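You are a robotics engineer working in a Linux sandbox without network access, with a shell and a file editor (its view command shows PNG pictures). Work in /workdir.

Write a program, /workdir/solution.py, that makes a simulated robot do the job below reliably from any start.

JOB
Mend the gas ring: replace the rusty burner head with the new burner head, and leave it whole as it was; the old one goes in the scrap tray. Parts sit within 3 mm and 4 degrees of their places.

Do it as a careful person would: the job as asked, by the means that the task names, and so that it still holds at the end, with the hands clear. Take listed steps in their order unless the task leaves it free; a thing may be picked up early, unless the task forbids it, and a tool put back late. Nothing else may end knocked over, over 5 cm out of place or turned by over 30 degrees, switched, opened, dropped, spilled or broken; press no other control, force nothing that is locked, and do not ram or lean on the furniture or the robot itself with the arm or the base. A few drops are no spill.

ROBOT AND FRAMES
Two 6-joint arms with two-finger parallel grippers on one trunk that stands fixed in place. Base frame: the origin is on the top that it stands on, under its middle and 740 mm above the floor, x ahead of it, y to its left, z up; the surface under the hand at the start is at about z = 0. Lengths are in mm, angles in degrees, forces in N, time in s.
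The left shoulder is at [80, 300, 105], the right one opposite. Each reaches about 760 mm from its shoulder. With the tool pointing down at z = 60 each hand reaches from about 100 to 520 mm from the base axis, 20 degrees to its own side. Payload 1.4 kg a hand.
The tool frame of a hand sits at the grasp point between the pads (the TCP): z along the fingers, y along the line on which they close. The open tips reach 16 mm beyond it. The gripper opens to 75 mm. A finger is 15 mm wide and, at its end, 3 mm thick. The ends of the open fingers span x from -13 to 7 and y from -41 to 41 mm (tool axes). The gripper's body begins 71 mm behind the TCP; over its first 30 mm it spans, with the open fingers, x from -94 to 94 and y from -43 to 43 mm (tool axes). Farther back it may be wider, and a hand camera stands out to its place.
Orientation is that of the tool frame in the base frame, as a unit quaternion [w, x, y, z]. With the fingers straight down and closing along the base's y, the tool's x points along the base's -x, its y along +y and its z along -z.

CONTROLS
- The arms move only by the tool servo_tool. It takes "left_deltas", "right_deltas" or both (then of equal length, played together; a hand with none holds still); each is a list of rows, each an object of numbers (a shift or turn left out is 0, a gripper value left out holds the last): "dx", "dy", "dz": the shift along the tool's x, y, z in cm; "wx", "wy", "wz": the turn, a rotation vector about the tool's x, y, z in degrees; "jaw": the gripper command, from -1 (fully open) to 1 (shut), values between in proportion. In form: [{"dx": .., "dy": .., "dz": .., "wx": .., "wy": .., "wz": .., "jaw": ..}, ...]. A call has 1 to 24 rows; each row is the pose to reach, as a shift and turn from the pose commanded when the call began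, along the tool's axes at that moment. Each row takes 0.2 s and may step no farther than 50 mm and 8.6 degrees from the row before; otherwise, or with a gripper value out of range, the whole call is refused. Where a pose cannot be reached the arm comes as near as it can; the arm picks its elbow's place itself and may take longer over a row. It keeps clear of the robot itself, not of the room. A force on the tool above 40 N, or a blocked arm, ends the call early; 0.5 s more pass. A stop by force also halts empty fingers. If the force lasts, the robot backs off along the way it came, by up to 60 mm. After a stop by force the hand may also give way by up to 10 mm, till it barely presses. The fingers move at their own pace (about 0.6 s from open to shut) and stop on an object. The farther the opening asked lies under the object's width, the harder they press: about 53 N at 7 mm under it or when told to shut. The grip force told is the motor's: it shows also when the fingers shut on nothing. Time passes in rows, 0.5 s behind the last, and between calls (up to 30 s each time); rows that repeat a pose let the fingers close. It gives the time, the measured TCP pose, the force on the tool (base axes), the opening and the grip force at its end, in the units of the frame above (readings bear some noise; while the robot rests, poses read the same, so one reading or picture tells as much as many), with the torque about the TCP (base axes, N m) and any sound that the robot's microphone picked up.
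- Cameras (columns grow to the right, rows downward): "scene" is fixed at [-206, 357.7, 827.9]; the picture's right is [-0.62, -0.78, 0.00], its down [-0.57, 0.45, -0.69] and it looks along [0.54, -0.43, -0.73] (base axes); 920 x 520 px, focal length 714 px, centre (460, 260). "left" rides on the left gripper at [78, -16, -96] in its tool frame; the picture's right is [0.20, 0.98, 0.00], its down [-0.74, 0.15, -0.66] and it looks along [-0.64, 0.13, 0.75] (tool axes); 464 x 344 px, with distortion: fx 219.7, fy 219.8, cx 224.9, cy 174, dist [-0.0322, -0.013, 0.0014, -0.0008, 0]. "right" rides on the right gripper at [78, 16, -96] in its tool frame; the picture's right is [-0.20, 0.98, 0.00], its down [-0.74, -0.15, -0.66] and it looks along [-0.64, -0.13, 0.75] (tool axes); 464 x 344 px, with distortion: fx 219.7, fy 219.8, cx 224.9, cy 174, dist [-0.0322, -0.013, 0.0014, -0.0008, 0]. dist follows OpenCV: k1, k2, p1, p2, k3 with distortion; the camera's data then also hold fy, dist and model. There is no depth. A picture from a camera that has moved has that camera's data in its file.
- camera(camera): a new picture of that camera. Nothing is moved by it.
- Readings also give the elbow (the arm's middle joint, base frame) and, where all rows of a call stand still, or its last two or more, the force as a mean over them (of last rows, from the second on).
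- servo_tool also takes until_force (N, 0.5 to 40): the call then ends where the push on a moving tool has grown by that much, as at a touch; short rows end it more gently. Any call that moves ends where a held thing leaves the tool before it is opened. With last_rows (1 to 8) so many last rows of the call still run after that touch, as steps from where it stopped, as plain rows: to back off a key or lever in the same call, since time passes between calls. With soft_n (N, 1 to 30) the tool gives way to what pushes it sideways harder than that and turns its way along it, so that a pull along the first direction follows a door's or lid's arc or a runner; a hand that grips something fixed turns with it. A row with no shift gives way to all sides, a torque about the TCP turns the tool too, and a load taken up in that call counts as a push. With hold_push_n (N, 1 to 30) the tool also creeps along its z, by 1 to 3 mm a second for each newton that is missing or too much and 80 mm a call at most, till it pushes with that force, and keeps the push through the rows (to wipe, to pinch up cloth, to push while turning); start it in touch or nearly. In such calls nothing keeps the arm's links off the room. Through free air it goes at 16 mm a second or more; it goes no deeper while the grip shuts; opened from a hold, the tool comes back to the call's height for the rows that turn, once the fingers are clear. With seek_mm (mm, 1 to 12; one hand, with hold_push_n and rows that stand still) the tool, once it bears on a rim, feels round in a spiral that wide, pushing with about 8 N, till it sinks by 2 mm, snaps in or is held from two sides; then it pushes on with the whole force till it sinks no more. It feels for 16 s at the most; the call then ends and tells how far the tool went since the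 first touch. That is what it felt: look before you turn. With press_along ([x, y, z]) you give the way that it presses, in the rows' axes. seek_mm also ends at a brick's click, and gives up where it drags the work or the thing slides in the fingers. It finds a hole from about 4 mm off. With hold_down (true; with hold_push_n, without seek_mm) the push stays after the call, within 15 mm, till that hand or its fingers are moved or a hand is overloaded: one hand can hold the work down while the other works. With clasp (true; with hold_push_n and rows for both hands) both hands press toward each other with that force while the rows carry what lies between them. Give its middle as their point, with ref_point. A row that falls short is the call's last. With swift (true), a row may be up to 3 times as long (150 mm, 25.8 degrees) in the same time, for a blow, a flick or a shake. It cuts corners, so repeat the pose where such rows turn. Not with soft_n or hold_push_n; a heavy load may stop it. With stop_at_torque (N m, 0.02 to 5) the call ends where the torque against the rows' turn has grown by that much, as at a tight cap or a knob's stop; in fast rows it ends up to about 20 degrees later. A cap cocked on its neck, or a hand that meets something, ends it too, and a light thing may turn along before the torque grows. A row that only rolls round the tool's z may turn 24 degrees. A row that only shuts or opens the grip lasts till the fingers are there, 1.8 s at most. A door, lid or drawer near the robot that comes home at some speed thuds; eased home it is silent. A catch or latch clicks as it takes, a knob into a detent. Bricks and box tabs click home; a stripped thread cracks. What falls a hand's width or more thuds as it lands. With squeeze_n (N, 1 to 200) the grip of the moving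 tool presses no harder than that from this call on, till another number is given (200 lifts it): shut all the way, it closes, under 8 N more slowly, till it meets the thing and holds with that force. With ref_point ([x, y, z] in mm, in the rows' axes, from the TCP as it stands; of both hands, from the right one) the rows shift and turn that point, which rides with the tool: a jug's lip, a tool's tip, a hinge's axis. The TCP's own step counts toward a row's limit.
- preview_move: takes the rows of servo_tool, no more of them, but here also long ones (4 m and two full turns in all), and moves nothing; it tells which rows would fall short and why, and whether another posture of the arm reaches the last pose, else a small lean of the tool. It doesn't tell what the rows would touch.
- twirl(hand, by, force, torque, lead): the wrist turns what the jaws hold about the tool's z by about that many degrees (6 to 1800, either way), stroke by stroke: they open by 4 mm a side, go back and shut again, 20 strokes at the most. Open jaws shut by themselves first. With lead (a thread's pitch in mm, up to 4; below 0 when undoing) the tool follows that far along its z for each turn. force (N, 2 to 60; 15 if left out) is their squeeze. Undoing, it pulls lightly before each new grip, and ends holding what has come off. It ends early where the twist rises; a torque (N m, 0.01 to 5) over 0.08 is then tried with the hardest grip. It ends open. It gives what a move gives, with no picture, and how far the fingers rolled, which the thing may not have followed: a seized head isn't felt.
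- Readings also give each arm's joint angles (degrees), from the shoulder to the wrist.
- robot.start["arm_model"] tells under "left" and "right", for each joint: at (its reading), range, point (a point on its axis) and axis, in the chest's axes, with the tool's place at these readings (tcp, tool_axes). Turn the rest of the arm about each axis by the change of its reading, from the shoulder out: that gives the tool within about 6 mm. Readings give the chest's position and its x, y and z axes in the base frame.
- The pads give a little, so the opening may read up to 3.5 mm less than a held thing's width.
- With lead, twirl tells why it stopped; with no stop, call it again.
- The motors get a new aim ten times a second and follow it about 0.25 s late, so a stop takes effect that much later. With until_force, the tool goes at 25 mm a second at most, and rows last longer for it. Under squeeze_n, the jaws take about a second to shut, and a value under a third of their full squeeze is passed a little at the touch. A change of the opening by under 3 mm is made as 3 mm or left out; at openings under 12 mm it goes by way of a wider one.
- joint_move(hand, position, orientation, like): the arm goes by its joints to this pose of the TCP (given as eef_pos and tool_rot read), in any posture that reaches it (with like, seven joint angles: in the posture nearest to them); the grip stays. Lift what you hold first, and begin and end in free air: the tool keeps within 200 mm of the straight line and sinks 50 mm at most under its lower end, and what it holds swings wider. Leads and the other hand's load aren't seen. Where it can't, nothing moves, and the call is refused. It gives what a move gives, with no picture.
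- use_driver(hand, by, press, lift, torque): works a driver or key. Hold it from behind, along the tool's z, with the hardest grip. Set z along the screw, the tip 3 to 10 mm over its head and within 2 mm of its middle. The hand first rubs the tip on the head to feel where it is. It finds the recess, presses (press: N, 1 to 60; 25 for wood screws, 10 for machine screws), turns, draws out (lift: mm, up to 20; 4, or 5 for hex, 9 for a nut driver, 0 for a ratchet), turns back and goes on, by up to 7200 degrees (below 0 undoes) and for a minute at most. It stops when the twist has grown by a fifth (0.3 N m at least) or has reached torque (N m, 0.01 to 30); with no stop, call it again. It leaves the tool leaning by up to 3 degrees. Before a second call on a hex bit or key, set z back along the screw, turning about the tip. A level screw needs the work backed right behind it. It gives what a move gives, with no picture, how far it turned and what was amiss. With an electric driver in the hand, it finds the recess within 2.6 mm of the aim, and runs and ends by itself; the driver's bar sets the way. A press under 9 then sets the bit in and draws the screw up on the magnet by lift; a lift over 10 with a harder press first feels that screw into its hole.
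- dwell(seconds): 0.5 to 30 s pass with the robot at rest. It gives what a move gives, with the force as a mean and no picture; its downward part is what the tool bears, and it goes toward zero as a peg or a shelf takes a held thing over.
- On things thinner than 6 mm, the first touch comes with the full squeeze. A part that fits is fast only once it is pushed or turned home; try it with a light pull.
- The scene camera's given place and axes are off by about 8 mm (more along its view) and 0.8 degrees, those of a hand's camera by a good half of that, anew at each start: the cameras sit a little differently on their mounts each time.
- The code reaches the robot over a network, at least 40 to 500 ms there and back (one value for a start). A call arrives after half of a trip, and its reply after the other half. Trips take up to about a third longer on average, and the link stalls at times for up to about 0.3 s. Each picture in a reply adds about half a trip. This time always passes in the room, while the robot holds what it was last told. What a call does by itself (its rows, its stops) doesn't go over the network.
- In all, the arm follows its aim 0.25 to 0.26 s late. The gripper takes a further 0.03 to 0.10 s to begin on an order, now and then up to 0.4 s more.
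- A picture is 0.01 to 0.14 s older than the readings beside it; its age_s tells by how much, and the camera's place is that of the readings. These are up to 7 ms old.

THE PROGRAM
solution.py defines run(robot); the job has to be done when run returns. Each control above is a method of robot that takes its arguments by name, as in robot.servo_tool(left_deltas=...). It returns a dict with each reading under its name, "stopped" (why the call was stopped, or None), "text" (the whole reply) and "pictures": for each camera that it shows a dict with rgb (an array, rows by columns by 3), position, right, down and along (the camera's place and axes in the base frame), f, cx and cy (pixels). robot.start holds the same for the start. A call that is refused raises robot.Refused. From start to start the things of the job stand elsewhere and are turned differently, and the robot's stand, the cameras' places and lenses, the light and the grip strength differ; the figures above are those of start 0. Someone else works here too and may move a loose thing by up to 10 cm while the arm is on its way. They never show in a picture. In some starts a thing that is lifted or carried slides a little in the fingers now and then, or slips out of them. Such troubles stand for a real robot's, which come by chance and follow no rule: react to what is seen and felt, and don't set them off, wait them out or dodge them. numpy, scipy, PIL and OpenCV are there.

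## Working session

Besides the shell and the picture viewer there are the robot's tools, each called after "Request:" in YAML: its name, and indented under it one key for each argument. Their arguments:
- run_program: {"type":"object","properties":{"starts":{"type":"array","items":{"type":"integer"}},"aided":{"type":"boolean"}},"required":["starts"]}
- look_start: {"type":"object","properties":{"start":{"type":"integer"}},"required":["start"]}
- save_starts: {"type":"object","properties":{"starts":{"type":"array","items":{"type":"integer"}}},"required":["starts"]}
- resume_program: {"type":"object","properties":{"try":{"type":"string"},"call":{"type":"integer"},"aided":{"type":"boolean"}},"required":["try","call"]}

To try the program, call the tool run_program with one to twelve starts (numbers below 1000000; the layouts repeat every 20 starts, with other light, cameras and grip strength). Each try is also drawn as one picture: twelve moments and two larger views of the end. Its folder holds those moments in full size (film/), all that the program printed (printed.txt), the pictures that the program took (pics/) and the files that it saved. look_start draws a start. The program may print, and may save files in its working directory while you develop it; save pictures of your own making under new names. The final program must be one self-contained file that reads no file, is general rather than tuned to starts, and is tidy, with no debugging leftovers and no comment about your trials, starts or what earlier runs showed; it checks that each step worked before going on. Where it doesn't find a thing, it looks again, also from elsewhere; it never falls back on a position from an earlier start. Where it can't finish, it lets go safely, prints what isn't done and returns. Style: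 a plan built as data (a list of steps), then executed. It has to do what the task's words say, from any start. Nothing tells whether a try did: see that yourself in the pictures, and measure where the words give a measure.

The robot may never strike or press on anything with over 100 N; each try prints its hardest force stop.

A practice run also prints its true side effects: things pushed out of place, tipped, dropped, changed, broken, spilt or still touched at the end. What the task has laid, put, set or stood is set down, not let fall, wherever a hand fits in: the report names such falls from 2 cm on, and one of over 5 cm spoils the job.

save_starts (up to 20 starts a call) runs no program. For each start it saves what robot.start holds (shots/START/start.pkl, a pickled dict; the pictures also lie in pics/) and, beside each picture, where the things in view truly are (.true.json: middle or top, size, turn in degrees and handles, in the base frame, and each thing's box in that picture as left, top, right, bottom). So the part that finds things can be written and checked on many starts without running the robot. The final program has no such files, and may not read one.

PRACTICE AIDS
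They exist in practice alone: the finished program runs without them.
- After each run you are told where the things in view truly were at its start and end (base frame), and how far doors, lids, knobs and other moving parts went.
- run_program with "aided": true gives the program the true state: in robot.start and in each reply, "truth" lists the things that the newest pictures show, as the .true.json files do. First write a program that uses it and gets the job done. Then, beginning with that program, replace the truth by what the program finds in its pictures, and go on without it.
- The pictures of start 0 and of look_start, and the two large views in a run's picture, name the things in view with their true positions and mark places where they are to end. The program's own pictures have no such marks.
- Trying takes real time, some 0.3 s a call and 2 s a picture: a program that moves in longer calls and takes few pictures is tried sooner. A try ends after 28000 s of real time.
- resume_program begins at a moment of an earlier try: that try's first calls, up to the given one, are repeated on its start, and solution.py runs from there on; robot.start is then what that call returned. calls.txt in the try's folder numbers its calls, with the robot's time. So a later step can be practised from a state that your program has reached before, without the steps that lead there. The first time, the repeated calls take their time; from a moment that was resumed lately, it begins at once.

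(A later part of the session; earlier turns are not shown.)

```bash
cd /workdir && cat src/e_arm.py src/f_bench.py
```

```text
# ---------------------------------------------------------------- the arms

class Failure(Exception):
    """A step did not work."""


def hand_down(yaw, lean=0.0, roll=0.0):
    """Fingers down, facing that way and leaning forward by lean."""
    return Rotation.from_euler("ZYX", [yaw, -lean, roll], degrees=True).as_matrix() @ np.diag([-1.0, 1.0, -1.0])


def hand_angles(pose):
    """The yaw, lean and roll of a hand's pose."""
    return Rotation.from_matrix(pose[:3, :3] @ np.diag([-1.0, 1.0, -1.0])).as_euler("ZYX", degrees=True) * [1, -1, 1]


class Arm:
    """One arm. Its poses are true ones: the readings, corrected by what its camera has seen."""

    def __init__(self, robot, side, readings):
        self.robot, self.side, self.readings = robot, side, readings
        model = robot.start["arm_model"][side]
        chest = np.array(robot.start["chest position"])
        self.used = np.linalg.norm(model["axis"], axis=1) > 0.5
        self.zero, self.limits = np.array(model["at"])[self.used], np.array(model["range"])[self.used]
        self.limits[1, 0] = max(self.limits[1, 0], -33)    # farther back, the elbow may meet the camera's mast
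        self.pivots = np.array(model["point"])[self.used] + chest
        self.axes = unit(np.array(model["axis"])[self.used])
        self.tool = frame(model["tcp"] + chest, Rotation.from_matrix(np.transpose(model["tool_axes"])).as_matrix())
        self.base = self.pivots[0] * [1, 1, 0]
        # Six joint offsets, then a nudge of the tool; and their covariance.
        self.error = np.zeros(12)
        self.doubt = np.diag(np.square([1.5, 1.0, 1.0, 2.0, 2.0, 2.0, 2.5, 2.5, 2.5, 1.0, 1.0, 1.0]))
        self.lens = Picture(robot.start["pictures"][side])
        self.mount = inverse(self.told_pose()) @ self.lens.told
        self.load, self.held = None, None    # the part in the fingers, and its pose in the tool's frame

    # -- readings

    def read(self, name):
        return self.readings[f"{self.side}_{name}"]

    def joints(self):
        return np.array(self.read("joint angles"))[self.used]

    def told_pose(self):
        return frame(self.read("eef_pos"), Rotation.from_quat(np.roll(self.read("tool_rot"), -1)).as_matrix())

    def pose(self, error=None):
        error = self.error if error is None else error
        return self._bent(self.told_pose(), self.joints(), error[:6]) @ nudge(error[6:])

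    def bearing(self, point):
        return heading(np.asarray(point)[:2] - self.base[:2])

    def askew(self, pose):
        """How far a hand's pose faces aside from the way that the arm stretches."""
        return wrap(heading(pose[:3, 1]) - 90 - self.bearing(pose[:3, 3]))

    def has_load(self):
        return self.load and abs(self.read("finger_gap") - self.load.width) < min(6, self.load.width / 2)

    # -- kinematics

    def _chain(self, joints):
        """The tool's pose at these joint angles, and its rates (mm and degrees per degree)."""
        link, pivots, axes = np.eye(4), [], []
        for pivot, axis, spin in zip(self.pivots, self.axes, turn(self.axes * (joints - self.zero)[:, None])):
            pivots.append(apply(link, pivot))
            axes.append(link[:3, :3] @ axis)
            link = link @ frame(pivot - spin @ pivot, spin)
        pose = link @ self.tool
        return pose, np.hstack([np.radians(np.cross(axes, pose[:3, 3] - pivots)), axes]).T

    def _bent(self, pose, joints, offsets):
        change = self._chain(joints)[1] @ offsets
        return frame(pose[:3, 3] + change[:3], turn(change[3:]) @ pose[:3, :3])

    def _solve(self, goal):
        """Joint angles that give a pose, limits aside; None if it is out of reach."""
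        joints, scale = self.zero.copy(), np.array([1, 1, 1, 3, 3, 3])
        for _ in range(40):
            pose, rates = self._chain(joints)
            miss = scale * np.r_[goal[:3, 3] - pose[:3, 3], turn_of(goal[:3, :3] @ pose[:3, :3].T)]
            if np.linalg.norm(miss) < 0.3:
                return joints
            rates = rates * scale[:, None]
            step = np.linalg.solve(rates.T @ rates + 0.02 * np.eye(6), rates.T @ miss)
            joints += step * min(1, 25 / np.abs(step).max())
        return None

    def _to_told(self, goal):
        goal = goal @ inverse(nudge(self.error[6:]))
        joints = self._solve(goal)
        return self._bent(goal, self.joints() if joints is None else joints, -self.error[:6])

    def slack(self, goal):
        """Degrees that the tightest joint has left at a pose; below zero it cannot be reached."""
        joints = self._solve(goal @ inverse(nudge(self.error[6:])))
        if joints is None:
            return -90.0
        return float(((joints - self.error[:6] - self.limits.T) * [[1], [-1]]).min())

    def within_reach(self, goal):
        """A pose, leant forward or back as far as is needed to reach it with ease."""
        aside = toward(self.bearing(goal[:3, 3]) - 90)
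        for lean in (0, 2, 4, 7, *range(10, 36, 5), *range(-5, -41, -5)):
            leant = frame(goal[:3, 3], turn(aside * lean) @ goal[:3, :3])
            if self.slack(leant) > 4:
                return leant
        return goal

    # -- motion

    def _servo(self, rows):
        try:
            reply = self.robot.servo_tool(**{f"{self.side}_deltas": rows})
        except self.robot.Refused as refusal:
            raise Failure(f"a move of the {self.side} arm was refused: {refusal}") from refusal
        self.readings.update(reply)
        return reply["stopped"]

    def move(self, *goals, pace=26.0):
        """Go through poses in straight lines, pace mm a row."""
        path = [self.told_pose()]
        for goal in map(self._to_told, goals):
            start = path[-1]
            whole = nudge_of(inverse(start) @ goal)
            count = int(max(np.linalg.norm(whole[:3]) / pace, np.linalg.norm(whole[3:]) / 6)) + 1
            path += [start @ nudge(whole * (i + 1) / count) for i in range(count)]
        origin, path = path[0], path[1:]
        while path:
            steps = [nudge_of(inverse(origin) @ pose) / [10, 10, 10, 1, 1, 1] for pose in path[:24]]
            stopped = self._servo([dict(zip(("dx", "dy", "dz", "wx", "wy", "wz"), map(float, s))) for s in steps])
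            if stopped:
                raise Failure(f"the {self.side} arm was stopped: {stopped}")
            origin, path = path[:24][-1], path[24:]

    def settle(self, goal, within=0.6, tries=4):
        """Creep onto a pose against the joints' friction; returns the distance left."""
        for attempt in range(tries + 1):
            miss = nudge_of(inverse(self.pose()) @ goal)
            left = max(np.linalg.norm(miss[:3]), np.linalg.norm(miss[3:]))
            if left <= within or attempt == tries:
                return left
            self.move(goal, pace=8)

    def jaws(self, gap):
        """Ask for an opening; returns the one reached."""
        self._servo([{"jaw": float(np.clip(1 - gap / 37.6, -1, 1))}] * 2)
        reached = self.read("finger_gap")
        return self.jaws(reached - 3) if reached < gap - 4 else reached    # never spread them inside something

    # -- sight

    def snap(self):
        return Picture(self.robot.camera(camera=self.side)["pictures"][self.side])

    def camera(self):
        return self.pose() @ self.mount

    def hand_in_view(self):
        return make_hand(self.read("finger_gap")), inverse(self.mount)

    def calibrate(self, picture):
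        """Find how the camera sits on the hand from the fingers in its picture."""
        fingers = make_fingers(self.read("finger_gap"))
        fit = hunt(picture, fingers, [inverse(self.mount)], 14, [4, 4, 4, 0.3, 0.3, 0.3])
        if fit.score > 0.7:
            self.mount = inverse(fit.pose)
        return fit.score > 0.7

    def learn(self, fit, height):
        """Correct the arm by the fit of a thing that stands upright at a known height; returns its pose."""
        self.doubt[6:, 6:] += np.diag(np.square([0.6, 0.6, 0.6, 0.2, 0.2, 0.2]))
        seen = self.camera() @ fit.pose
        start = np.r_[self.error, seen[:2, 3], heading(seen[:3, 0])]

        def standing(state):
            return upright([*state[12:14], height], state[14])

        def miss(state):
            return nudge_of(inverse(self.pose(state[:12]) @ self.mount @ fit.pose) @ standing(state))

        floor = np.diag(np.square([0.1, 0.1, 0.2, 0.1, 0.1, 0.1]))
        trust = np.linalg.inv(9 * np.linalg.inv(fit.weight + 1e-4 * np.eye(6)) + floor)
        prior = 1e-4 * np.eye(15)
        prior[:12, :12] = np.linalg.inv(self.doubt)
        rates = np.column_stack([(miss(start + 0.01 * axis) - miss(start)) / 0.01 for axis in np.eye(15)])
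        covariance = np.linalg.inv(prior + rates.T @ trust @ rates)
        state = start
        for _ in range(2):
            state = state - covariance @ (rates.T @ trust @ miss(state) + prior @ (state - start))
        self.error, self.doubt = state[:12], covariance[:12, :12]
        return standing(state)



# ---------------------------------------------------------------- what stands where

PAD = np.array([1.0, 0.0, 12.0])    # where the fingertips bear, in the tool's frame
TRAY_FLOOR = 4.0
FOOT = 80.0                         # hands and parts stay this far from the axis of an arm's foot
SIDE = 565.0                        # and this near to the robot's middle plane

# Colours as ranges of brightness, red over green and blue over green.
BLACK = (0, 62), (0.9, 1.27), (0.66, 1.15)
STEEL = (25, 128), (0.88, 1.13), (0.82, 1.18)
GOLDEN = (18, 200), (1.15, 1.6), (0.1, 0.58)
RUSTY = (14, 140), (1.55, 3), (0.25, 0.75)

# A rounded box on its thing's floor, or only a wall of that shape.
Box = namedtuple("Box", "half_x half_y rounding top x y wall yaw", defaults=(0, 0, np.inf, 0))
# The height on a part down to which the fingertips go, by how it is found.
Tips = namedtuple("Tips", "seated standing fallen upside_down")


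def disc(radius, top, wall=np.inf):
    return Box(radius, radius, radius, top, wall=wall)


@dataclass(eq=False)
class Thing:
    name: str
    shape: Shape
    boxes: list                # its bulk
    period: float = 0.0        # the turn after which it looks the same; 0 if it is round
    pose: np.ndarray = None
    doubt: float = 0.0         # how far off that pose may be
    fallen: bool = False       # neither on its seat nor upright on the table
    lost: bool = False         # somewhere round that pose, if anywhere


class Part(Thing):
    """A part of the burner, and how it is held."""

    def __init__(self, name, shape, colour, seat, entry, tips, width, opening, sites=((0, 0, 0),), leeway=11, period=0):
        self.hull = shape.corners
        self.radius, self.height = np.linalg.norm(self.hull[:, :2], axis=1).max(), self.hull[:, 2].max()
        super().__init__(name, shape, [disc(self.radius, self.height)], period)
        self.colour, self.tips = colour, tips
        self.seat = frame(UP * seat)                # its pose on the gas ring
        self.entry = entry                          # how far it sinks over what locates it there
        self.width, self.opening = width, opening   # of the fingers, shut on it and clear of it
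        self.sites = sites                          # where the fingers take it: (x, y, the way they face)
        self.leeway = leeway                        # how far the hand may well lean on it
        self.turns = period and list(range(0, 360, period))
        self.taken = None                           # the grip with which it was last taken

    def grip(self, site, lean, tips):
        """The tool's pose in the part's frame; a lean round 180 takes it from its underside."""
        cos, sin = toward(lean)[:2]
        height = tips + 4 * cos + 5 * np.copysign(sin, cos)
        return frame([*site[:2], height], hand_down(site[2], lean)) @ frame(-PAD)

    def lying(self, rotation):
        """Its pose when it lies so on a floor, with its middle over the origin."""
        return frame([*(-rotation[:2, 2] * self.height / 2), -(self.hull @ rotation[2]).min()], rotation)

    def attitudes(self):
        """The rotations near which it may have come to lie."""
        tilts = (0, 12, 24) if self.period else (0, 20, 42, 65, 90, 115, 138, 160, 180)
        for tilt in tilts:
            for azimuth in np.linspace(0, 360, max(1, round(12 * toward(tilt)[1] ** 0.5)), endpoint=False):
                for spin in np.arange(0, self.period or 1, 15):
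                    yield turn(toward(azimuth) * tilt) @ turn(UP * spin)

    def middle(self, pose):
        return apply(pose, UP * self.height / 2)


@cache
def hand_points(gap):
    """Points on the underside of the hand and its wrist, in the tool's frame."""
    points = [grid(np.linspace(-94, 10, 6), np.linspace(-62, 62, 6), -69), grid([64, 96], [-30, 0, 30], -80),
              *(grid([-40, 40], [0], z) for z in (-130, -180))]
    for side in (-1, 1):
        tip, knee, root = finger_sections(gap, side)
        points += [*np.linspace(tip, knee, 3), *np.linspace(knee, root, 6)[1:]]
    return np.vstack(points)


class Bench:
    """The things of the job, as far as they have been seen."""

    def __init__(self, bases):
        knobs = [Box(26, 138, 0, 50, x) for x in (-68, 68)]
        self.stove = Thing("gas ring", make_stove(),
                           [Box(122, 112, 6, 58), disc(100, 62), disc(80, 70, 8), disc(12, 78), *knobs], 180)
        self.tray = Thing("scrap tray", make_tray(), [Box(66, 66, 10, 32, wall=8)], 90)
        self.leaflet = Thing("leaflet", make_leaflet(),
                             [Box(212, 97 - 10 * i, 0, min(36 * (i + 1), 265), y=97 + 10 * i) for i in range(8)], 360)
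        heads = [Part(name, make_head(look), colour, seat=62, entry=16, tips=Tips(24.8, 24.8, 24.8, 16), width=48, opening=62)
                 for name, look, colour in (("rusty burner head", RUST, RUSTY), ("new burner head", GREY, STEEL))]
        ring = Part("flame ring", make_ring(), GOLDEN, seat=86, entry=9, tips=Tips(8.5, 6, 4, 11), width=15, opening=28,
                    sites=((0, 32.4, 0), (0, -32.4, 0)), leeway=7)
        cap = Part("burner cap", make_cap(), BLACK, seat=88, entry=7, tips=Tips(13.5, 13.5, 9, 16), width=36.5, opening=50)
        support = Part("pan support", make_support(), BLACK, seat=62, entry=8, tips=Tips(44, 44, 44, 66), width=4.6,
                       opening=26, sites=((-29, -29, 45),), period=90)
        support.boxes = [disc(91, 7, wall=12), Box(96, 4, 0, 62, yaw=45), Box(96, 4, 0, 62, yaw=-45)]
        self.stack = [heads[0], ring, cap, support]    # the parts that sit on the gas ring, from below
        self.parts = [heads[1], *self.stack]
        self.things = {thing.name: thing for thing in (self.leaflet, self.stove, self.tray, *self.parts)}
        self.fixtures = [Thing("arm's foot", None, [disc(FOOT, 300)], pose=frame(base)) for base in bases]
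        self.fixtures += [Thing("mast", None, [disc(50, 50), disc(42, 78), disc(30, 130)], pose=frame()),
                          Thing("sides", None, [Box(1e3, 100, 0, 1e3, y=y) for y in (-SIDE - 100, SIDE + 100)], pose=frame())]
        self.barred = []                               # places on the table that turned out not to be bare

    # -- keeping track

    def shape_of(self, thing):
        if thing is not self.stove:
            return thing.shape
        return joined([(thing.shape, 0)] + [(part.shape, part.seat[2, 3]) for part in self.stack])

    def members(self, thing):
        return [thing, *self.stack] if thing is self.stove else [thing]

    def standing(self, skip=()):
        return [thing for thing in self.things.values() if thing.pose is not None and thing not in skip]

    def note(self, thing, pose, doubt=0.0):
        if thing.pose is not None:
            change = heading(pose[:3, 0]) - heading(thing.pose[:3, 0])
            pose = pose @ upright(0, (wrap(change, thing.period) if thing.period else 0) - change)
        for member in self.members(thing):
            member.pose, member.doubt = pose if member is thing else pose @ member.seat, doubt

    def shift_doubtful(self, shift):
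        """Take the offset of the scene camera out of what only that camera has seen."""
        for thing in self.standing():
            if thing.doubt:
                self.note(thing, shifted(thing.pose, shift), 20)

    def unseat(self, part):
        self.stack = [other for other in self.stack if other is not part]

    def lose(self, part, pose):
        """Note that a part lies somewhere round where it had this pose."""
        self.unseat(part)
        part.pose = upright([*pose[:2, 3], self.floor(pose[None, :3, 3], 0, [part])[0]], heading(pose[:3, 0]))
        part.doubt, part.lost = 40, True

    def judge(self, part, camera, seen):
        """Note a part as a camera has seen it: on its seat, standing on the table, or fallen."""
        self.unseat(part)
        pose = camera @ seen
        miss = inverse(self.target(part, self.stove)) @ pose
        askew = wrap(heading(miss[:3, 0]), part.period) if part.period else 0
        seated = np.abs([np.hypot(*miss[:2, 3]) / 4.5, miss[2, 3] / 4.5, tilt_of(miss) / 4.5, askew / 3]).max() < 1
        standing = tilt_of(pose) < 6 and abs(pose[2, 3]) < 7 and self.room(pose[None, :3, 3], [part])[0] > 0
        part.fallen, part.lost = not (seated or standing), False
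        if seated:
            self.stack = sorted([*self.stack, part], key=lambda part: part.seat[2, 3] + part.height)
            self.note(self.stove, self.stove.pose)
        else:
            pose = self.at_rest(part, pose, camera[:3, 3])
            self.note(part, pose if part.fallen else upright([*pose[:2, 3], 0], heading(pose[:3, 0])))

    def is_at(self, part, place):
        """Whether a part is on the gas ring, in the tray or (None) standing on the table."""
        if place is self.tray:
            middle = apply(inverse(place.pose), part.middle(part.pose))
            return np.abs(middle[:2]).max() < 50 and middle[2] < 42
        return part in self.stack if place else not (part in self.stack or part.fallen)

    def bar(self, pose, radius):
        self.barred.append(Thing("unknown", None, [disc(radius, 0)], pose=pose))

    def target(self, part, place):
        """The pose that a part is to have on the gas ring or in the tray."""
        return place.pose @ (part.seat if place is self.stove else frame(UP * TRAY_FLOOR))

    # -- room

    @staticmethod
    def distances(things, points, hollow=False):
        """For each box of these things: the horizontal distance of the points from it, and its top."""
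        flat = points[..., 0] + 1j * points[..., 1]
        spans, tops = [np.full(flat.shape, 1e3)], [0.0]
        for thing in things:
            for box in thing.boxes:
                local = (flat - complex(*thing.pose[:2, 3])) * complex(*toward(-heading(thing.pose[:3, 0]) - box.yaw)[:2])
                x, y = abs(local.real - box.x) - box.half_x + box.rounding, abs(local.imag - box.y) - box.half_y + box.rounding
                span = np.hypot(x.clip(0), y.clip(0)) + np.maximum(x, y).clip(None, 0) - box.rounding
                spans.append((np.maximum(span, -span - box.wall) if hollow else span) - thing.doubt)
                tops.append(apply(thing.pose, thing.hull)[:, 2].max() if thing.fallen else thing.pose[2, 3] + box.top)
        return np.array(spans), np.reshape(tops, (-1, *[1] * flat.ndim))

    def clearance(self, points, skip):
        """How far a set of points, or each of several, is from the nearest thing."""
        spans, tops = self.distances(self.standing(skip) + self.fixtures, points, hollow=True)
        return np.maximum(spans, points[..., 2] - tops).min((0, -1))

    def lift(self, points, skip, margin=15.0):
        """How far points have to rise to pass over everything."""
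        spans, tops = self.distances(self.standing(skip), points)
        spans[0] = 0
        return float(np.where(spans < margin + 5, tops + margin - points[:, 2], 0).max().clip(0))

    def room(self, points, skip):
        """How far points on the table are from the nearest thing."""
        return self.distances(self.standing(skip) + self.fixtures + self.barred, points)[0].min(0)

    def floor(self, points, within, skip):
        """The height of the highest thing that is within a horizontal distance of the points."""
        spans, tops = self.distances(self.standing(skip), points, hollow=True)
        return np.where(spans < within, tops, 0).max(0)

    def may_rest(self, part, middles, bottoms):
        """Whether a part with its middle and its lowest point there would lie on something, and not inside it."""
        return ((bottoms < self.floor(middles, part.radius, [part]) + 10) & (bottoms > -10)
                & (middles[:, 2] > self.floor(middles, -8, [part]) - 20))

    def at_rest(self, part, pose, eye):
        """A part's pose as seen from eye, moved along the line of sight onto the floor that it nearly touches."""
        points, sight = apply(pose, part.hull), unit(part.middle(pose) - eye)
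        gap = (points[:, 2] - self.floor(points, -3, [part])).min()
        return shifted(pose, sight * gap / -sight[2]) if abs(gap) < 9 and sight[2] < -0.5 else pose

    def resting_places(self, part):
        """Where the middle of a fallen part may be."""
        points = np.vstack([grid(np.arange(-40, 700, 10), np.arange(-600, 601, 10), floor + part.height / 2)
                            for floor in (0, 60, 90)])
        return points[self.may_rest(part, points, points[:, 2] - part.height / 2)]
```

```bash
cd /workdir && cat src/g_plan.py
```

```text
# ---------------------------------------------------------------- choosing arms, grips and places

LEANS = (0, 8, 16, 24)
YAWS = np.arange(-80, 81, 20)
SPINS = list(range(0, 360, 10))
# The tilts at which a fallen part may be let go, and the cost of what each leaves to be done.
SETTINGS = ((0, 0), (15, 3), (90, 16), (100, 19), (180, 40))


@dataclass
class Leg:
    """One carry by one arm."""
    cost: float
    arm: Arm = None
    grip: np.ndarray = None      # the tool's pose in the part's frame
    place: Thing = None          # where the part goes; None for the table
    target: np.ndarray = None


def cheapest(legs):
    return min(legs, key=lambda leg: leg.cost, default=Leg(np.inf))


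class Planner:
    def __init__(self, bench, arms):
        self.bench, self.arms = bench, arms

    def turn_for(self, arm, part, grip, pose, place, turns=None, reluctance=0):
        """Turn a grip about the axis of a pose so that the hand has room and reach; returns (cost, turn).

        It is turned by one of these turns, else freely.
        """
        hand = hand_points(part.opening)
        angles = np.array(turns or [*(YAWS - arm.askew(pose @ grip)), *[0] * bool(reluctance)])
        spins = turn(np.outer(angles, UP)).transpose(0, 2, 1)
        points, leans = apply(pose, apply(grip, hand) @ spins), grip[:3, 2] @ spins @ pose[2, :3]
        over_table = np.all(points[..., 2] > 0.13 * (17 - hand[:, 2]).clip(0, 100), 1) & (leans < -toward(61)[0])
        if not over_table.any():
            return np.inf, frame()
        angles, clearance = angles[over_table], self.bench.clearance(points[over_table], [part, *self.bench.members(place)])
        angles, clearance = angles[clearance > 1], clearance[clearance > 1]
        askew = np.abs([arm.askew(pose @ upright(0, angle) @ grip) for angle in angles])
        costs = (25 - clearance).clip(0) / 6 + (6 - clearance).clip(0) + askew / 60 + reluctance * (angles != 0)
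        best = np.inf, 0
        for cost, angle in sorted(zip(costs[askew < 120], angles[askew < 120]))[:5]:
            turned = pose @ upright(0, angle)
            if cost < best[0] and (slack := arm.slack(turned @ grip)) > 2:
                points = np.vstack([apply(turned @ grip, hand), apply(turned, part.hull)])
                raised = shifted(turned @ grip, UP * max(35, self.bench.lift(points, [part])))
                slack = min(slack, arm.slack(arm.within_reach(raised) if part.fallen else raised))
                best = min(best, (cost + max(0, 12 - slack) / 6 if slack > 2 else np.inf, angle))
        return best[0], upright(0, best[1])

    def grips(self, part):
        """The grips for a part as it is, each as (cost, grip, turns that it may be given)."""
        if part.fallen:
            depths = ((0, part.tips.fallen, 0), (0, part.tips.seated + 3, 3),
                      (180, part.tips.upside_down, 0), (180, part.tips.upside_down - 4, 3))
            return [(cost + (lean / 40) ** 2, part.grip(site, side + lean, tips), part.turns or SPINS)
                    for site in part.sites for side, tips, cost in depths for lean in range(-50, 61, 10)]
        grips = [(part.grip(site, lean, part.tips.seated), part.turns) for site in part.sites for lean in LEANS]
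        grips += [(part.taken, [0])] * (part.taken is not None)
        return [(((173 - tilt_of(grip)) / part.leeway) ** 2, grip, turns) for grip, turns in grips]

    def takes(self, arm, part, pose, place):
        """The ways in which an arm can take a part from a pose, as legs that lead nowhere yet."""
        legs = []
        for strain, grip, turns in self.grips(part):
            cost, turned = self.turn_for(arm, part, grip, pose, place, turns)
            legs.append(Leg(cost + strain, arm, turned @ grip))
        return sorted((leg for leg in legs if leg.cost < np.inf), key=lambda leg: leg.cost)

    def lead(self, takes, part, place, pose):
        """The best of these takes for setting the part down at a pose; on the gas ring, rather turned as it was."""
        turns, reluctance = SPINS if part.fallen else None, 0
        if place is self.bench.stove:
            turns, reluctance = part.turns, 6 if part.period else 2 * (part.taken is not None)
        best = Leg(np.inf)
        for take in takes:
            if take.cost < best.cost:
                cost, turned = self.turn_for(take.arm, part, take.grip, pose, place, turns, reluctance)
                best = cheapest([best, Leg(take.cost + cost, take.arm, take.grip, place, pose @ turned)])
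        return best

    def lay(self, takes, part, spot):
        """The best leg that leaves a fallen part at a spot: upright, or so that the next leg can turn it further."""
        best, bearing = Leg(np.inf), takes[0].arm.bearing(spot[:3, 3])
        for tilt, rest in SETTINGS:
            for side in (90, -90) if tilt % 180 else (0,):    # across the arm's way, the hand can lean either way
                if takes[0].cost + rest < best.cost:
                    pose = spot @ upright(0, bearing + side) @ part.lying(turn([0, tilt, 0]))
                    leg = self.lead(takes, part, None, pose)
                    leg.cost += rest + (self.sequel(part, pose) if tilt > 45 and leg.cost + rest < best.cost else 0)
                    best = cheapest([best, leg])
        return best

    def sequel(self, part, pose):
        """The cost of taking a part from a pose with a hand that leans far enough to turn it by a quarter."""
        leans, tips = ((140, 220), part.tips.upside_down) if tilt_of(pose) > 135 else ((-50, 50), part.tips.fallen)
        return min(16, *(self.turn_for(arm, part, part.grip(site, lean, tips), pose, None, part.turns or SPINS)[0]
                         for arm in self.arms for site in part.sites for lean in leans))

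    def spots(self, part, users):
        """Free places on the table for these arms, the best first, each with its cost."""
        points = grid(np.arange(100, 560, 12), np.arange(-SIDE, SIDE, 12))
        room = self.bench.room(points, [part]) - part.radius
        cost = np.where(room > 18, (50 + 60 * part.fallen - room).clip(0) / 16, np.inf)
        cost += np.linalg.norm(points - part.pose[:3, 3], axis=1) / 250 + (np.abs(points[:, 1]) + 110 - SIDE).clip(0) / 30
        for arm in self.arms:
            reach = np.linalg.norm(points - arm.base, axis=1)
            if arm in users:
                cost += np.where((reach > 215) & (reach < 530), ((reach - 320) / 130) ** 2, np.inf)
            else:
                cost += (600 - reach).clip(0) / (280 if part.fallen else 70)
        while cost.min() < np.inf:
            best = cost.argmin()
            yield cost[best], frame(points[best])
            cost[np.linalg.norm(points - points[best], axis=1) < 30 + 15 * part.fallen] = np.inf

    def to_table(self, takes, part, place=None):
        """A leg to a free place; with a place to go on to, one where the other arm can take over."""
        best = Leg(np.inf)
        if not takes:
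            return best
        users = [arm for arm in self.arms if place or arm is takes[0].arm]
        for cost, spot in islice(self.spots(part, users), 16 if part.fallen else 30):
            if cost + takes[0].cost + 1 > best.cost:
                break
            leg = self.lay(takes, part, spot) if part.fallen else self.lead(takes, part, None, spot)
            for arm in users:
                if arm is not takes[0].arm and leg.cost + cost < best.cost:
                    cost += self.lead(self.takes(arm, part, spot, None), part, place, self.bench.target(part, place)).cost
            leg.cost += cost
            best = cheapest([best, leg])
        return best

    def best_leg(self, part, place, takes):
        """The carry that starts a part on its way to a place (None: the table), given each arm's takes."""
        leg, place = Leg(np.inf), None if part.fallen else place
        if place:
            leg = cheapest(self.lead(ways, part, place, self.bench.target(part, place)) for ways in takes)
        if leg.cost > 5:
            leg = cheapest([leg] + [self.to_table(ways, part, place) for ways in takes])
        if leg.cost == np.inf and place:
            leg = cheapest(self.to_table(ways, part) for ways in takes)
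        if leg.cost == np.inf:
            raise Failure(f"no hand has the room and reach to move the {part.name}")
        return leg

    def all_takes(self, part, arms):
        return [self.takes(arm, part, part.pose, self.bench.stove if part in self.bench.stack else None) for arm in arms]

    def next_leg(self, part, place, arms):
        return self.best_leg(part, place, self.all_takes(part, arms))

    def onward(self, arm, place):
        """The carry for what an arm holds, as it holds it."""
        return self.best_leg(arm.load, place, [[Leg(0.0, arm, inverse(arm.held))]])

    def blocker(self, part):
        """The neighbour that has to make room first, if no hand can get at a part."""
        bench = self.bench
        if part in bench.stack or any(self.all_takes(part, self.arms)):
            return None
        gaps = {other: bench.distances([other], apply(part.pose, part.hull))[0].min() for other in bench.parts
                if other is not part and other not in bench.stack[:-1] and not bench.is_at(other, bench.tray)}
        return min((other for other in gaps if gaps[other] < 45), key=gaps.get, default=None)
```

```bash
cd /workdir && cat src/h_sight.py
```

```text
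# ---------------------------------------------------------------- getting about and seeing

FOUND = 0.45    # score of a fit from which a thing counts as seen where it is expected
SURE = 0.6      # and from which it does anywhere


class Lookout:
    """The robot as it moves over the bench and looks at what is there."""

    def __init__(self, robot):
        self.robot, self.readings = robot, dict(robot.start)
        self.arms = [Arm(robot, side, self.readings) for side in ("left", "right")]
        self.bench = Bench([arm.base for arm in self.arms])

    # -- getting about

    def bulk(self, arm):
        """Points round the hand and its load, in the tool's frame."""
        points = hand_points(arm.read("finger_gap"))
        return np.vstack([points, apply(arm.held, arm.load.hull)]) if arm.load else points

    def passable(self, arm, pose):
        """A pose, moved off the arm's own foot and raised till the hand is over everything."""
        bulk = self.bulk(arm)
        nearest = np.linalg.norm((apply(pose, bulk) - arm.base)[:, :2], axis=1).min()
        pose = shifted(pose, toward(arm.bearing(pose[:3, 3])) * max(0, FOOT - nearest))
        return shifted(pose, UP * self.bench.lift(apply(pose, bulk), [arm.load]))

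    def go(self, arm, goal):
        """Take the hand over everything to a pose, or to as near above it as is safe."""
        start = arm.pose()
        first, last = (wrap(hand_angles(pose) - [arm.bearing(pose[:3, 3]), 0, 0]) for pose in (start, goal))
        inner = min(240, apart(start[:3, 3], arm.base), apart(goal[:3, 3], arm.base))
        path = []
        for share in np.linspace(0, 1, int(max(apart(start[:3, 3], goal[:3, 3]) / 18, np.linalg.norm(last - first) / 5)) + 2):
            point = start[:3, 3] + share * (goal[:3, 3] - start[:3, 3])
            bearing = arm.bearing(point)
            point += toward(bearing) * max(0, inner - apart(point, arm.base))
            path.append(self.passable(arm, frame([*point[:2], 0], hand_down(*first + share * (last - first) + [bearing, 0, 0]))))
        heights = np.array([pose[2, 3] for pose in path])
        heights = np.maximum(heights, np.maximum(np.r_[heights[1:], 0], np.r_[0, heights[:-1]]))
        heights[0], heights[-1] = max(heights[0], min(start[2, 3], heights.max())), max(heights[-1], goal[2, 3])
        heights = np.minimum(np.maximum.accumulate(heights), np.maximum.accumulate(heights[::-1])[::-1])
        steps = np.arange(len(path))
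        heights = (heights - 14 * np.abs(steps[:, None] - steps)).max(1)
        path = [arm.within_reach(frame([*pose[:2, 3], height], pose[:3, :3])) for pose, height in zip(path, heights)]
        for _ in range(3):
            if arm.pose()[2, 3] < path[0][2, 3] - 5:
                arm.move(path[0], pace=12)
        arm.move(*path[1:])
        if np.abs(nudge_of(inverse(arm.pose()) @ path[-1]) / [30, 30, 30, 12, 12, 12]).max() > 1:
            raise Failure(f"the {arm.side} hand did not get where it was to go")

    def rest(self, arm, angle=20, reach=250):
        """Take a hand up and out of the way."""
        bearing = angle * np.sign(arm.base[1])
        goal = frame(arm.base + reach * toward(bearing) + 185 * UP, hand_down(bearing, 16))
        if apart(arm.pose()[:3, 3], goal[:3, 3]) > 30:
            self.go(arm, goal)

    def make_way(self, arm):
        for other in self.arms:
            if other is not arm:
                self.rest(other)

    def view(self, thing, points, height, arm=None, unlike=None):
        """Bring an open hand to where its camera has a free view of points on a thing; returns that arm.

        unlike: the place of a camera whose view of them it is to differ from.
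        """
        centre, options = points.mean(0), []
        arm = arm or min(self.arms, key=lambda arm: apart(arm.base, centre))
        self.make_way(arm)
        if arm.read("finger_gap") < 65:
            arm.jaws(75)
        for askew, (lean, beyond, cost) in product((0, 45, -45, 85, -85), ((12, -25, 0), (0, 10, 0.6), (0, 45, 1.2))):
            yaw = arm.bearing(centre) + askew
            point = centre + beyond * toward(yaw) + height * UP
            point -= toward(arm.bearing(point)) * max(0, apart(point, arm.base) - 480)
            goal = arm.within_reach(self.passable(arm, frame(point, hand_down(yaw, lean))))
            cost += abs(askew) / 70 + np.linalg.norm(goal[:3, 3] - point) / 50 + 20 * (arm.slack(goal) < 0)
            cost += 20 * (self.bench.clearance(apply(goal, self.bulk(arm)), []) < -2)
            if unlike is not None:
                cost += max(0, 5 - 8 * np.linalg.norm(unit(unlike - centre) - unit((goal @ arm.mount)[:3, 3] - centre)))
            options.append((cost - 8 * self.in_sight(arm, goal, thing, points).mean(), goal))
        self.go(arm, min(options, key=lambda option: option[0])[1])
        return arm

    # -- seeing

    def in_the_way(self, arm, skip, pose=None):
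        """What may hide things from a hand's camera, as (shape, pose) in its frame."""
        pose = arm.pose() if pose is None else pose
        eye = inverse(pose @ arm.mount)
        others = [(thing.shape, eye @ thing.pose) for thing in self.bench.standing([arm.load, *skip])
                  if self.bench.distances([thing], pose[None, :3, 3])[0].min() < 200 and not thing.lost]
        if arm.load and arm.load not in skip:
            others.append((arm.load.shape, inverse(arm.mount) @ arm.held))
        return others + [arm.hand_in_view()]

    def in_sight(self, arm, pose, thing, points):
        """Which points on a thing a hand's camera would see well with the hand at this pose."""
        points = apply(inverse(pose @ arm.mount), points)
        seen = (points[:, 2] > 20) & (np.linalg.norm(points, axis=1) < 380) & arm.lens.contains(arm.lens.project(points), 8)
        seen[seen] = ~hidden_by(self.in_the_way(arm, self.bench.members(thing), pose), points[seen])
        return seen

    def get_bearings(self):
        """Find how the cameras sit on the hands, and where the things stand."""
        for arm in self.arms:
            picture = arm.lens
            for posture in ((20, 250), (-25, 260), (45, 300), None):
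                if arm.calibrate(picture):
                    break
                if not posture:
                    raise Failure(f"the {arm.side} camera does not show the fingers")
                self.rest(arm, *posture)
                picture = arm.snap()
        self.survey([thing for thing in self.bench.things.values() if thing not in self.bench.stack])
        stove = self.bench.stove
        self.look_at(self.view(stove, stove.pose[:3, 3] + circle(40, 12, 100), 65), stove)

    def survey(self, things):
        """Find standing things anywhere on the table, with the arms in one posture after another."""
        scores = dict.fromkeys(things, 0.3)
        for posture in (None, (20, 250), (-25, 260), (-50, 230), (0, 330)):
            for arm in self.arms if posture else ():
                self.rest(arm, *posture)
            for arm in (None, *self.arms) if posture else (None,):
                picture = arm.snap() if arm else Picture(self.robot.camera(camera="scene")["pictures"]["scene"])
                for thing in things:
                    if scores[thing] < SURE:
                        scores[thing] = self.find_anywhere(thing, picture, arm, scores[thing])
                if min(scores.values()) >= SURE:
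                    return
        for thing in things:
            if scores[thing] <= 0.3:
                raise Failure(f"the {thing.name} was not found")

    def find_anywhere(self, thing, picture, arm, to_beat):
        """Look for a standing thing all over the table; returns the best score that it has had."""
        camera, shape, board = arm.camera() if arm else picture.told, self.bench.shape_of(thing), thing is self.bench.leaflet
        others = [(other.shape, inverse(camera) @ other.pose) for other in self.bench.standing(self.bench.members(thing))]
        places = grid(np.arange(400, 701, 120) if board else np.arange(110, 601, 120), np.arange(-480, 481, 120))
        fit = seek(picture, camera, shape, thing.period, places, 60, [10, 10, 4, 1.5, 1.5, 6 if thing.period else 0.01],
                   others + [arm.hand_in_view()] if arm else others, np.arange(-114, -65, 6) if board else None)
        if fit.score <= to_beat or fit.count < max(45, len(shape.edges) / 10):
            return to_beat
        pose = camera @ fit.pose
        self.bench.note(thing, upright([*pose[:2, 3], 0], heading(pose[:3, 0])), 45)
        return fit.score

    def fit_near(self, arm, picture, thing, pose, reach, spread):
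        """The fit of a thing that should have about this pose; spread is (aside, up, tilt)."""
        aside, up, tilt = spread
        return hunt(picture, self.bench.shape_of(thing), [inverse(arm.camera()) @ pose], reach,
                    [aside, aside, up, tilt, tilt, 4 if thing.period else 0.01], self.in_the_way(arm, self.bench.members(thing)))

    def recognise(self, arm, picture, thing):
        """Look for a thing round its last place; if it stands upright, correct the arm by it."""
        fit = self.fit_near(arm, picture, thing, thing.pose, 16, (8, 8, 6) if thing.fallen else (10, 6, 2.5))
        if (thing.doubt or not fit.holds(FOUND)) and not thing.fallen:
            span = np.arange(-100, 101, 50)
            fit = seek(picture, arm.camera(), self.bench.shape_of(thing), thing.period, thing.pose[:3, 3] + grid(span, span), 26,
                       [10, 10, 6, 2.5, 2.5, 5 if thing.period else 0.01], self.in_the_way(arm, self.bench.members(thing)))
        if not fit.holds(FOUND):
            return False
        camera = arm.camera()
        self.bench.note(thing, self.bench.at_rest(thing, camera @ fit.pose, camera[:3, 3]) if thing.fallen
                        else arm.learn(fit, thing.pose[2, 3]))
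        return True

    def measure_load(self, arm, picture):
        """See how the part sits in the fingers now."""
        part = arm.load
        if not arm.has_load():
            raise Failure(f"the {part.name} has left the fingers")
        unmoved = refine(picture, part.shape, inverse(arm.mount) @ arm.held, [0.01] * 6, self.in_the_way(arm, [part]), (1.5,))
        fit = self.fit_near(arm, picture, part, arm.pose() @ arm.held, 9, (3, 2, min(part.radius / 12, 4)))
        if fit.score > max(FOUND, unmoved.score + 0.1):
            arm.held = arm.mount @ fit.pose

    def look_at(self, arm, thing):
        """Find a thing from where the hand is, else from farther off; returns how far it was off."""
        before, doubt, start = thing.pose, thing.doubt, arm.pose()
        ahead, aside = toward(arm.bearing(start[:3, 3])), toward(arm.bearing(start[:3, 3]) + 90)
        shifts = [] if thing in self.bench.parts else [50 * UP - 30 * ahead, *(70 * UP - 90 * ahead + 60 * aside * side for side in (1, -1))]
        for shift in (None, *shifts):
            if shift is not None:
                self.go(arm, shifted(start, shift))
            picture = arm.snap()
            if arm.load:
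                self.measure_load(arm, picture)
            if self.recognise(arm, picture, thing):
                shift = thing.pose[:3, 3] - before[:3, 3]
                if doubt > 30 and thing is self.bench.stove:
                    self.bench.shift_doubtful(shift)
                return float(np.linalg.norm(shift))
        if thing in self.bench.parts:
            self.bench.lose(thing, thing.pose)
        else:
            self.survey([thing])
        raise Failure(f"the {thing.name} was not where it had been")

    def is_bare(self, arm, picture, point, radius):
        """Whether the table shows no edges round a point."""
        span = np.arange(-radius, radius + 1, 2.0)
        points = grid(span, span)
        points = apply(inverse(arm.camera()), points[np.linalg.norm(points, axis=1) < radius] + [*point[:2], 0])
        pixels = np.round(picture.project(points)).astype(int)
        covered = cv2.dilate((picture.cover(self.in_the_way(arm, [])).min(0) < 400).astype(np.uint8), np.ones((17, 17), np.uint8))
        column, row = pixels[picture.contains(pixels)].T
        slopes = np.linalg.norm(picture.slopes(2)[row, column], axis=2)[covered[row, column] == 0]
        return np.sum((slopes > [0.17, 0.16, 0.06, 0.06, 0.06]).any(1)) < 12

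    # -- finding what has fallen

    def either_way_up(self, arm, picture, part, fit):
        """A part's fit, or that of the part turned over if that is the better one."""
        flipped = arm.camera() @ fit.pose @ frame(UP * (part.height + 2), turn([180, 0, 0]))
        return max(fit, self.fit_near(arm, picture, part, flipped, 6, (8, 8, 12)), key=lambda fit: fit.merit(FOUND))

    def spot(self, arm, picture, part, places):
        """The fit of a part that lies anyhow with its middle near one of these places; None if it is not there."""
        camera, others, coloured = arm.camera(), self.in_the_way(arm, [part]), picture.coloured(part.colour)
        weights = coloured * np.where(picture.cover(others).argmin(0) == 1, 0.3, 1)    # known dark things count less
        lying, fits = [part.lying(rotation) for rotation in part.attitudes()], []
        reach, spread = 8 + part.radius / 3, [8, 8, 8, 12, 12, 6 if part.period else 0.01]
        for place in places[patches(picture, weights, apply(inverse(camera), places), part.radius, 7)]:
            sight, floor = place - camera[:3, 3], place[2] - part.height / 2
            middles = [place + sight * (floor + part.middle(pose)[2] - place[2]) / min(sight[2], -20) for pose in lying]
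            poses = [inverse(camera) @ shifted(pose, [*middle[:2], floor]) for pose, middle in zip(lying, middles)]
            fit = hunt(picture, part.shape, poses, reach, spread, others, 12)
            fits.append(self.either_way_up(arm, picture, part, fit))
        for fit in sorted(fits, key=Fit.merit, reverse=True):
            pose = camera @ fit.pose
            if (fit.score > FOUND and fit.count >= 40 and fill(picture, part.shape, fit.pose, others, coloured) > 0.6
                    and self.bench.may_rest(part, part.middle(pose)[None], apply(pose, part.hull)[:, 2].min())[0]):
                return fit
        return None

    def search(self, part):
        """Look for a lost part, first where it is likeliest; what seems to be it is looked at again from close by."""
        places = self.bench.resting_places(part)
        chance = (np.linalg.norm((places - part.pose[:3, 3])[:, :2], axis=1) + 60) ** -3
        chance[np.min([np.linalg.norm(places - arm.base, axis=1) for arm in self.arms], 0) > 620] = 0
        for _ in range(16):
            likeliest = places[chance.argmax()]
            arm = self.view(part, likeliest + circle(part.radius, 12), 110)
            seen = self.in_sight(arm, arm.pose(), part, places)
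            fit = self.spot(arm, arm.snap(), part, places[seen])
            if fit and self.confirm(part, arm.camera(), fit, places):
                return
            chance[seen | (np.linalg.norm(places - likeliest, axis=1) < 40)] *= 0.02
        raise Failure(f"the {part.name} was not found")

    def confirm(self, part, camera, fit, places):
        """Whether a part is where a camera seemed to see it; it is noted once two views agree on how it lies."""
        for _ in range(4):
            pose, stove = camera @ fit.pose, self.bench.stove
            middle = part.middle(pose)
            arm = self.view(part, apply(pose, part.hull), 25 + part.radius, unlike=camera[:3, 3])
            picture = arm.snap()
            if apart(middle, stove.pose[:3, 3]) < 170:
                self.recognise(arm, picture, stove)
            camera = arm.camera()
            fit = self.spot(arm, picture, part, places[np.linalg.norm((places - middle)[:, :2], axis=1) < 45])
            guesses = [(self.bench.target(part, stove), 8, (4, 2, 2))] * (apart(middle, stove.pose[:3, 3]) < 25)
            for guess in guesses + [(pose, 16, (10, 10, 3))] * bool(fit):
                same = self.fit_near(arm, picture, part, *guess)
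                if same.holds(FOUND) and not (fit and 0.88 * fit.merit() > same.merit()):
                    self.bench.judge(part, camera, same.pose)
                    return True
            if not fit:
                break
        return False
```

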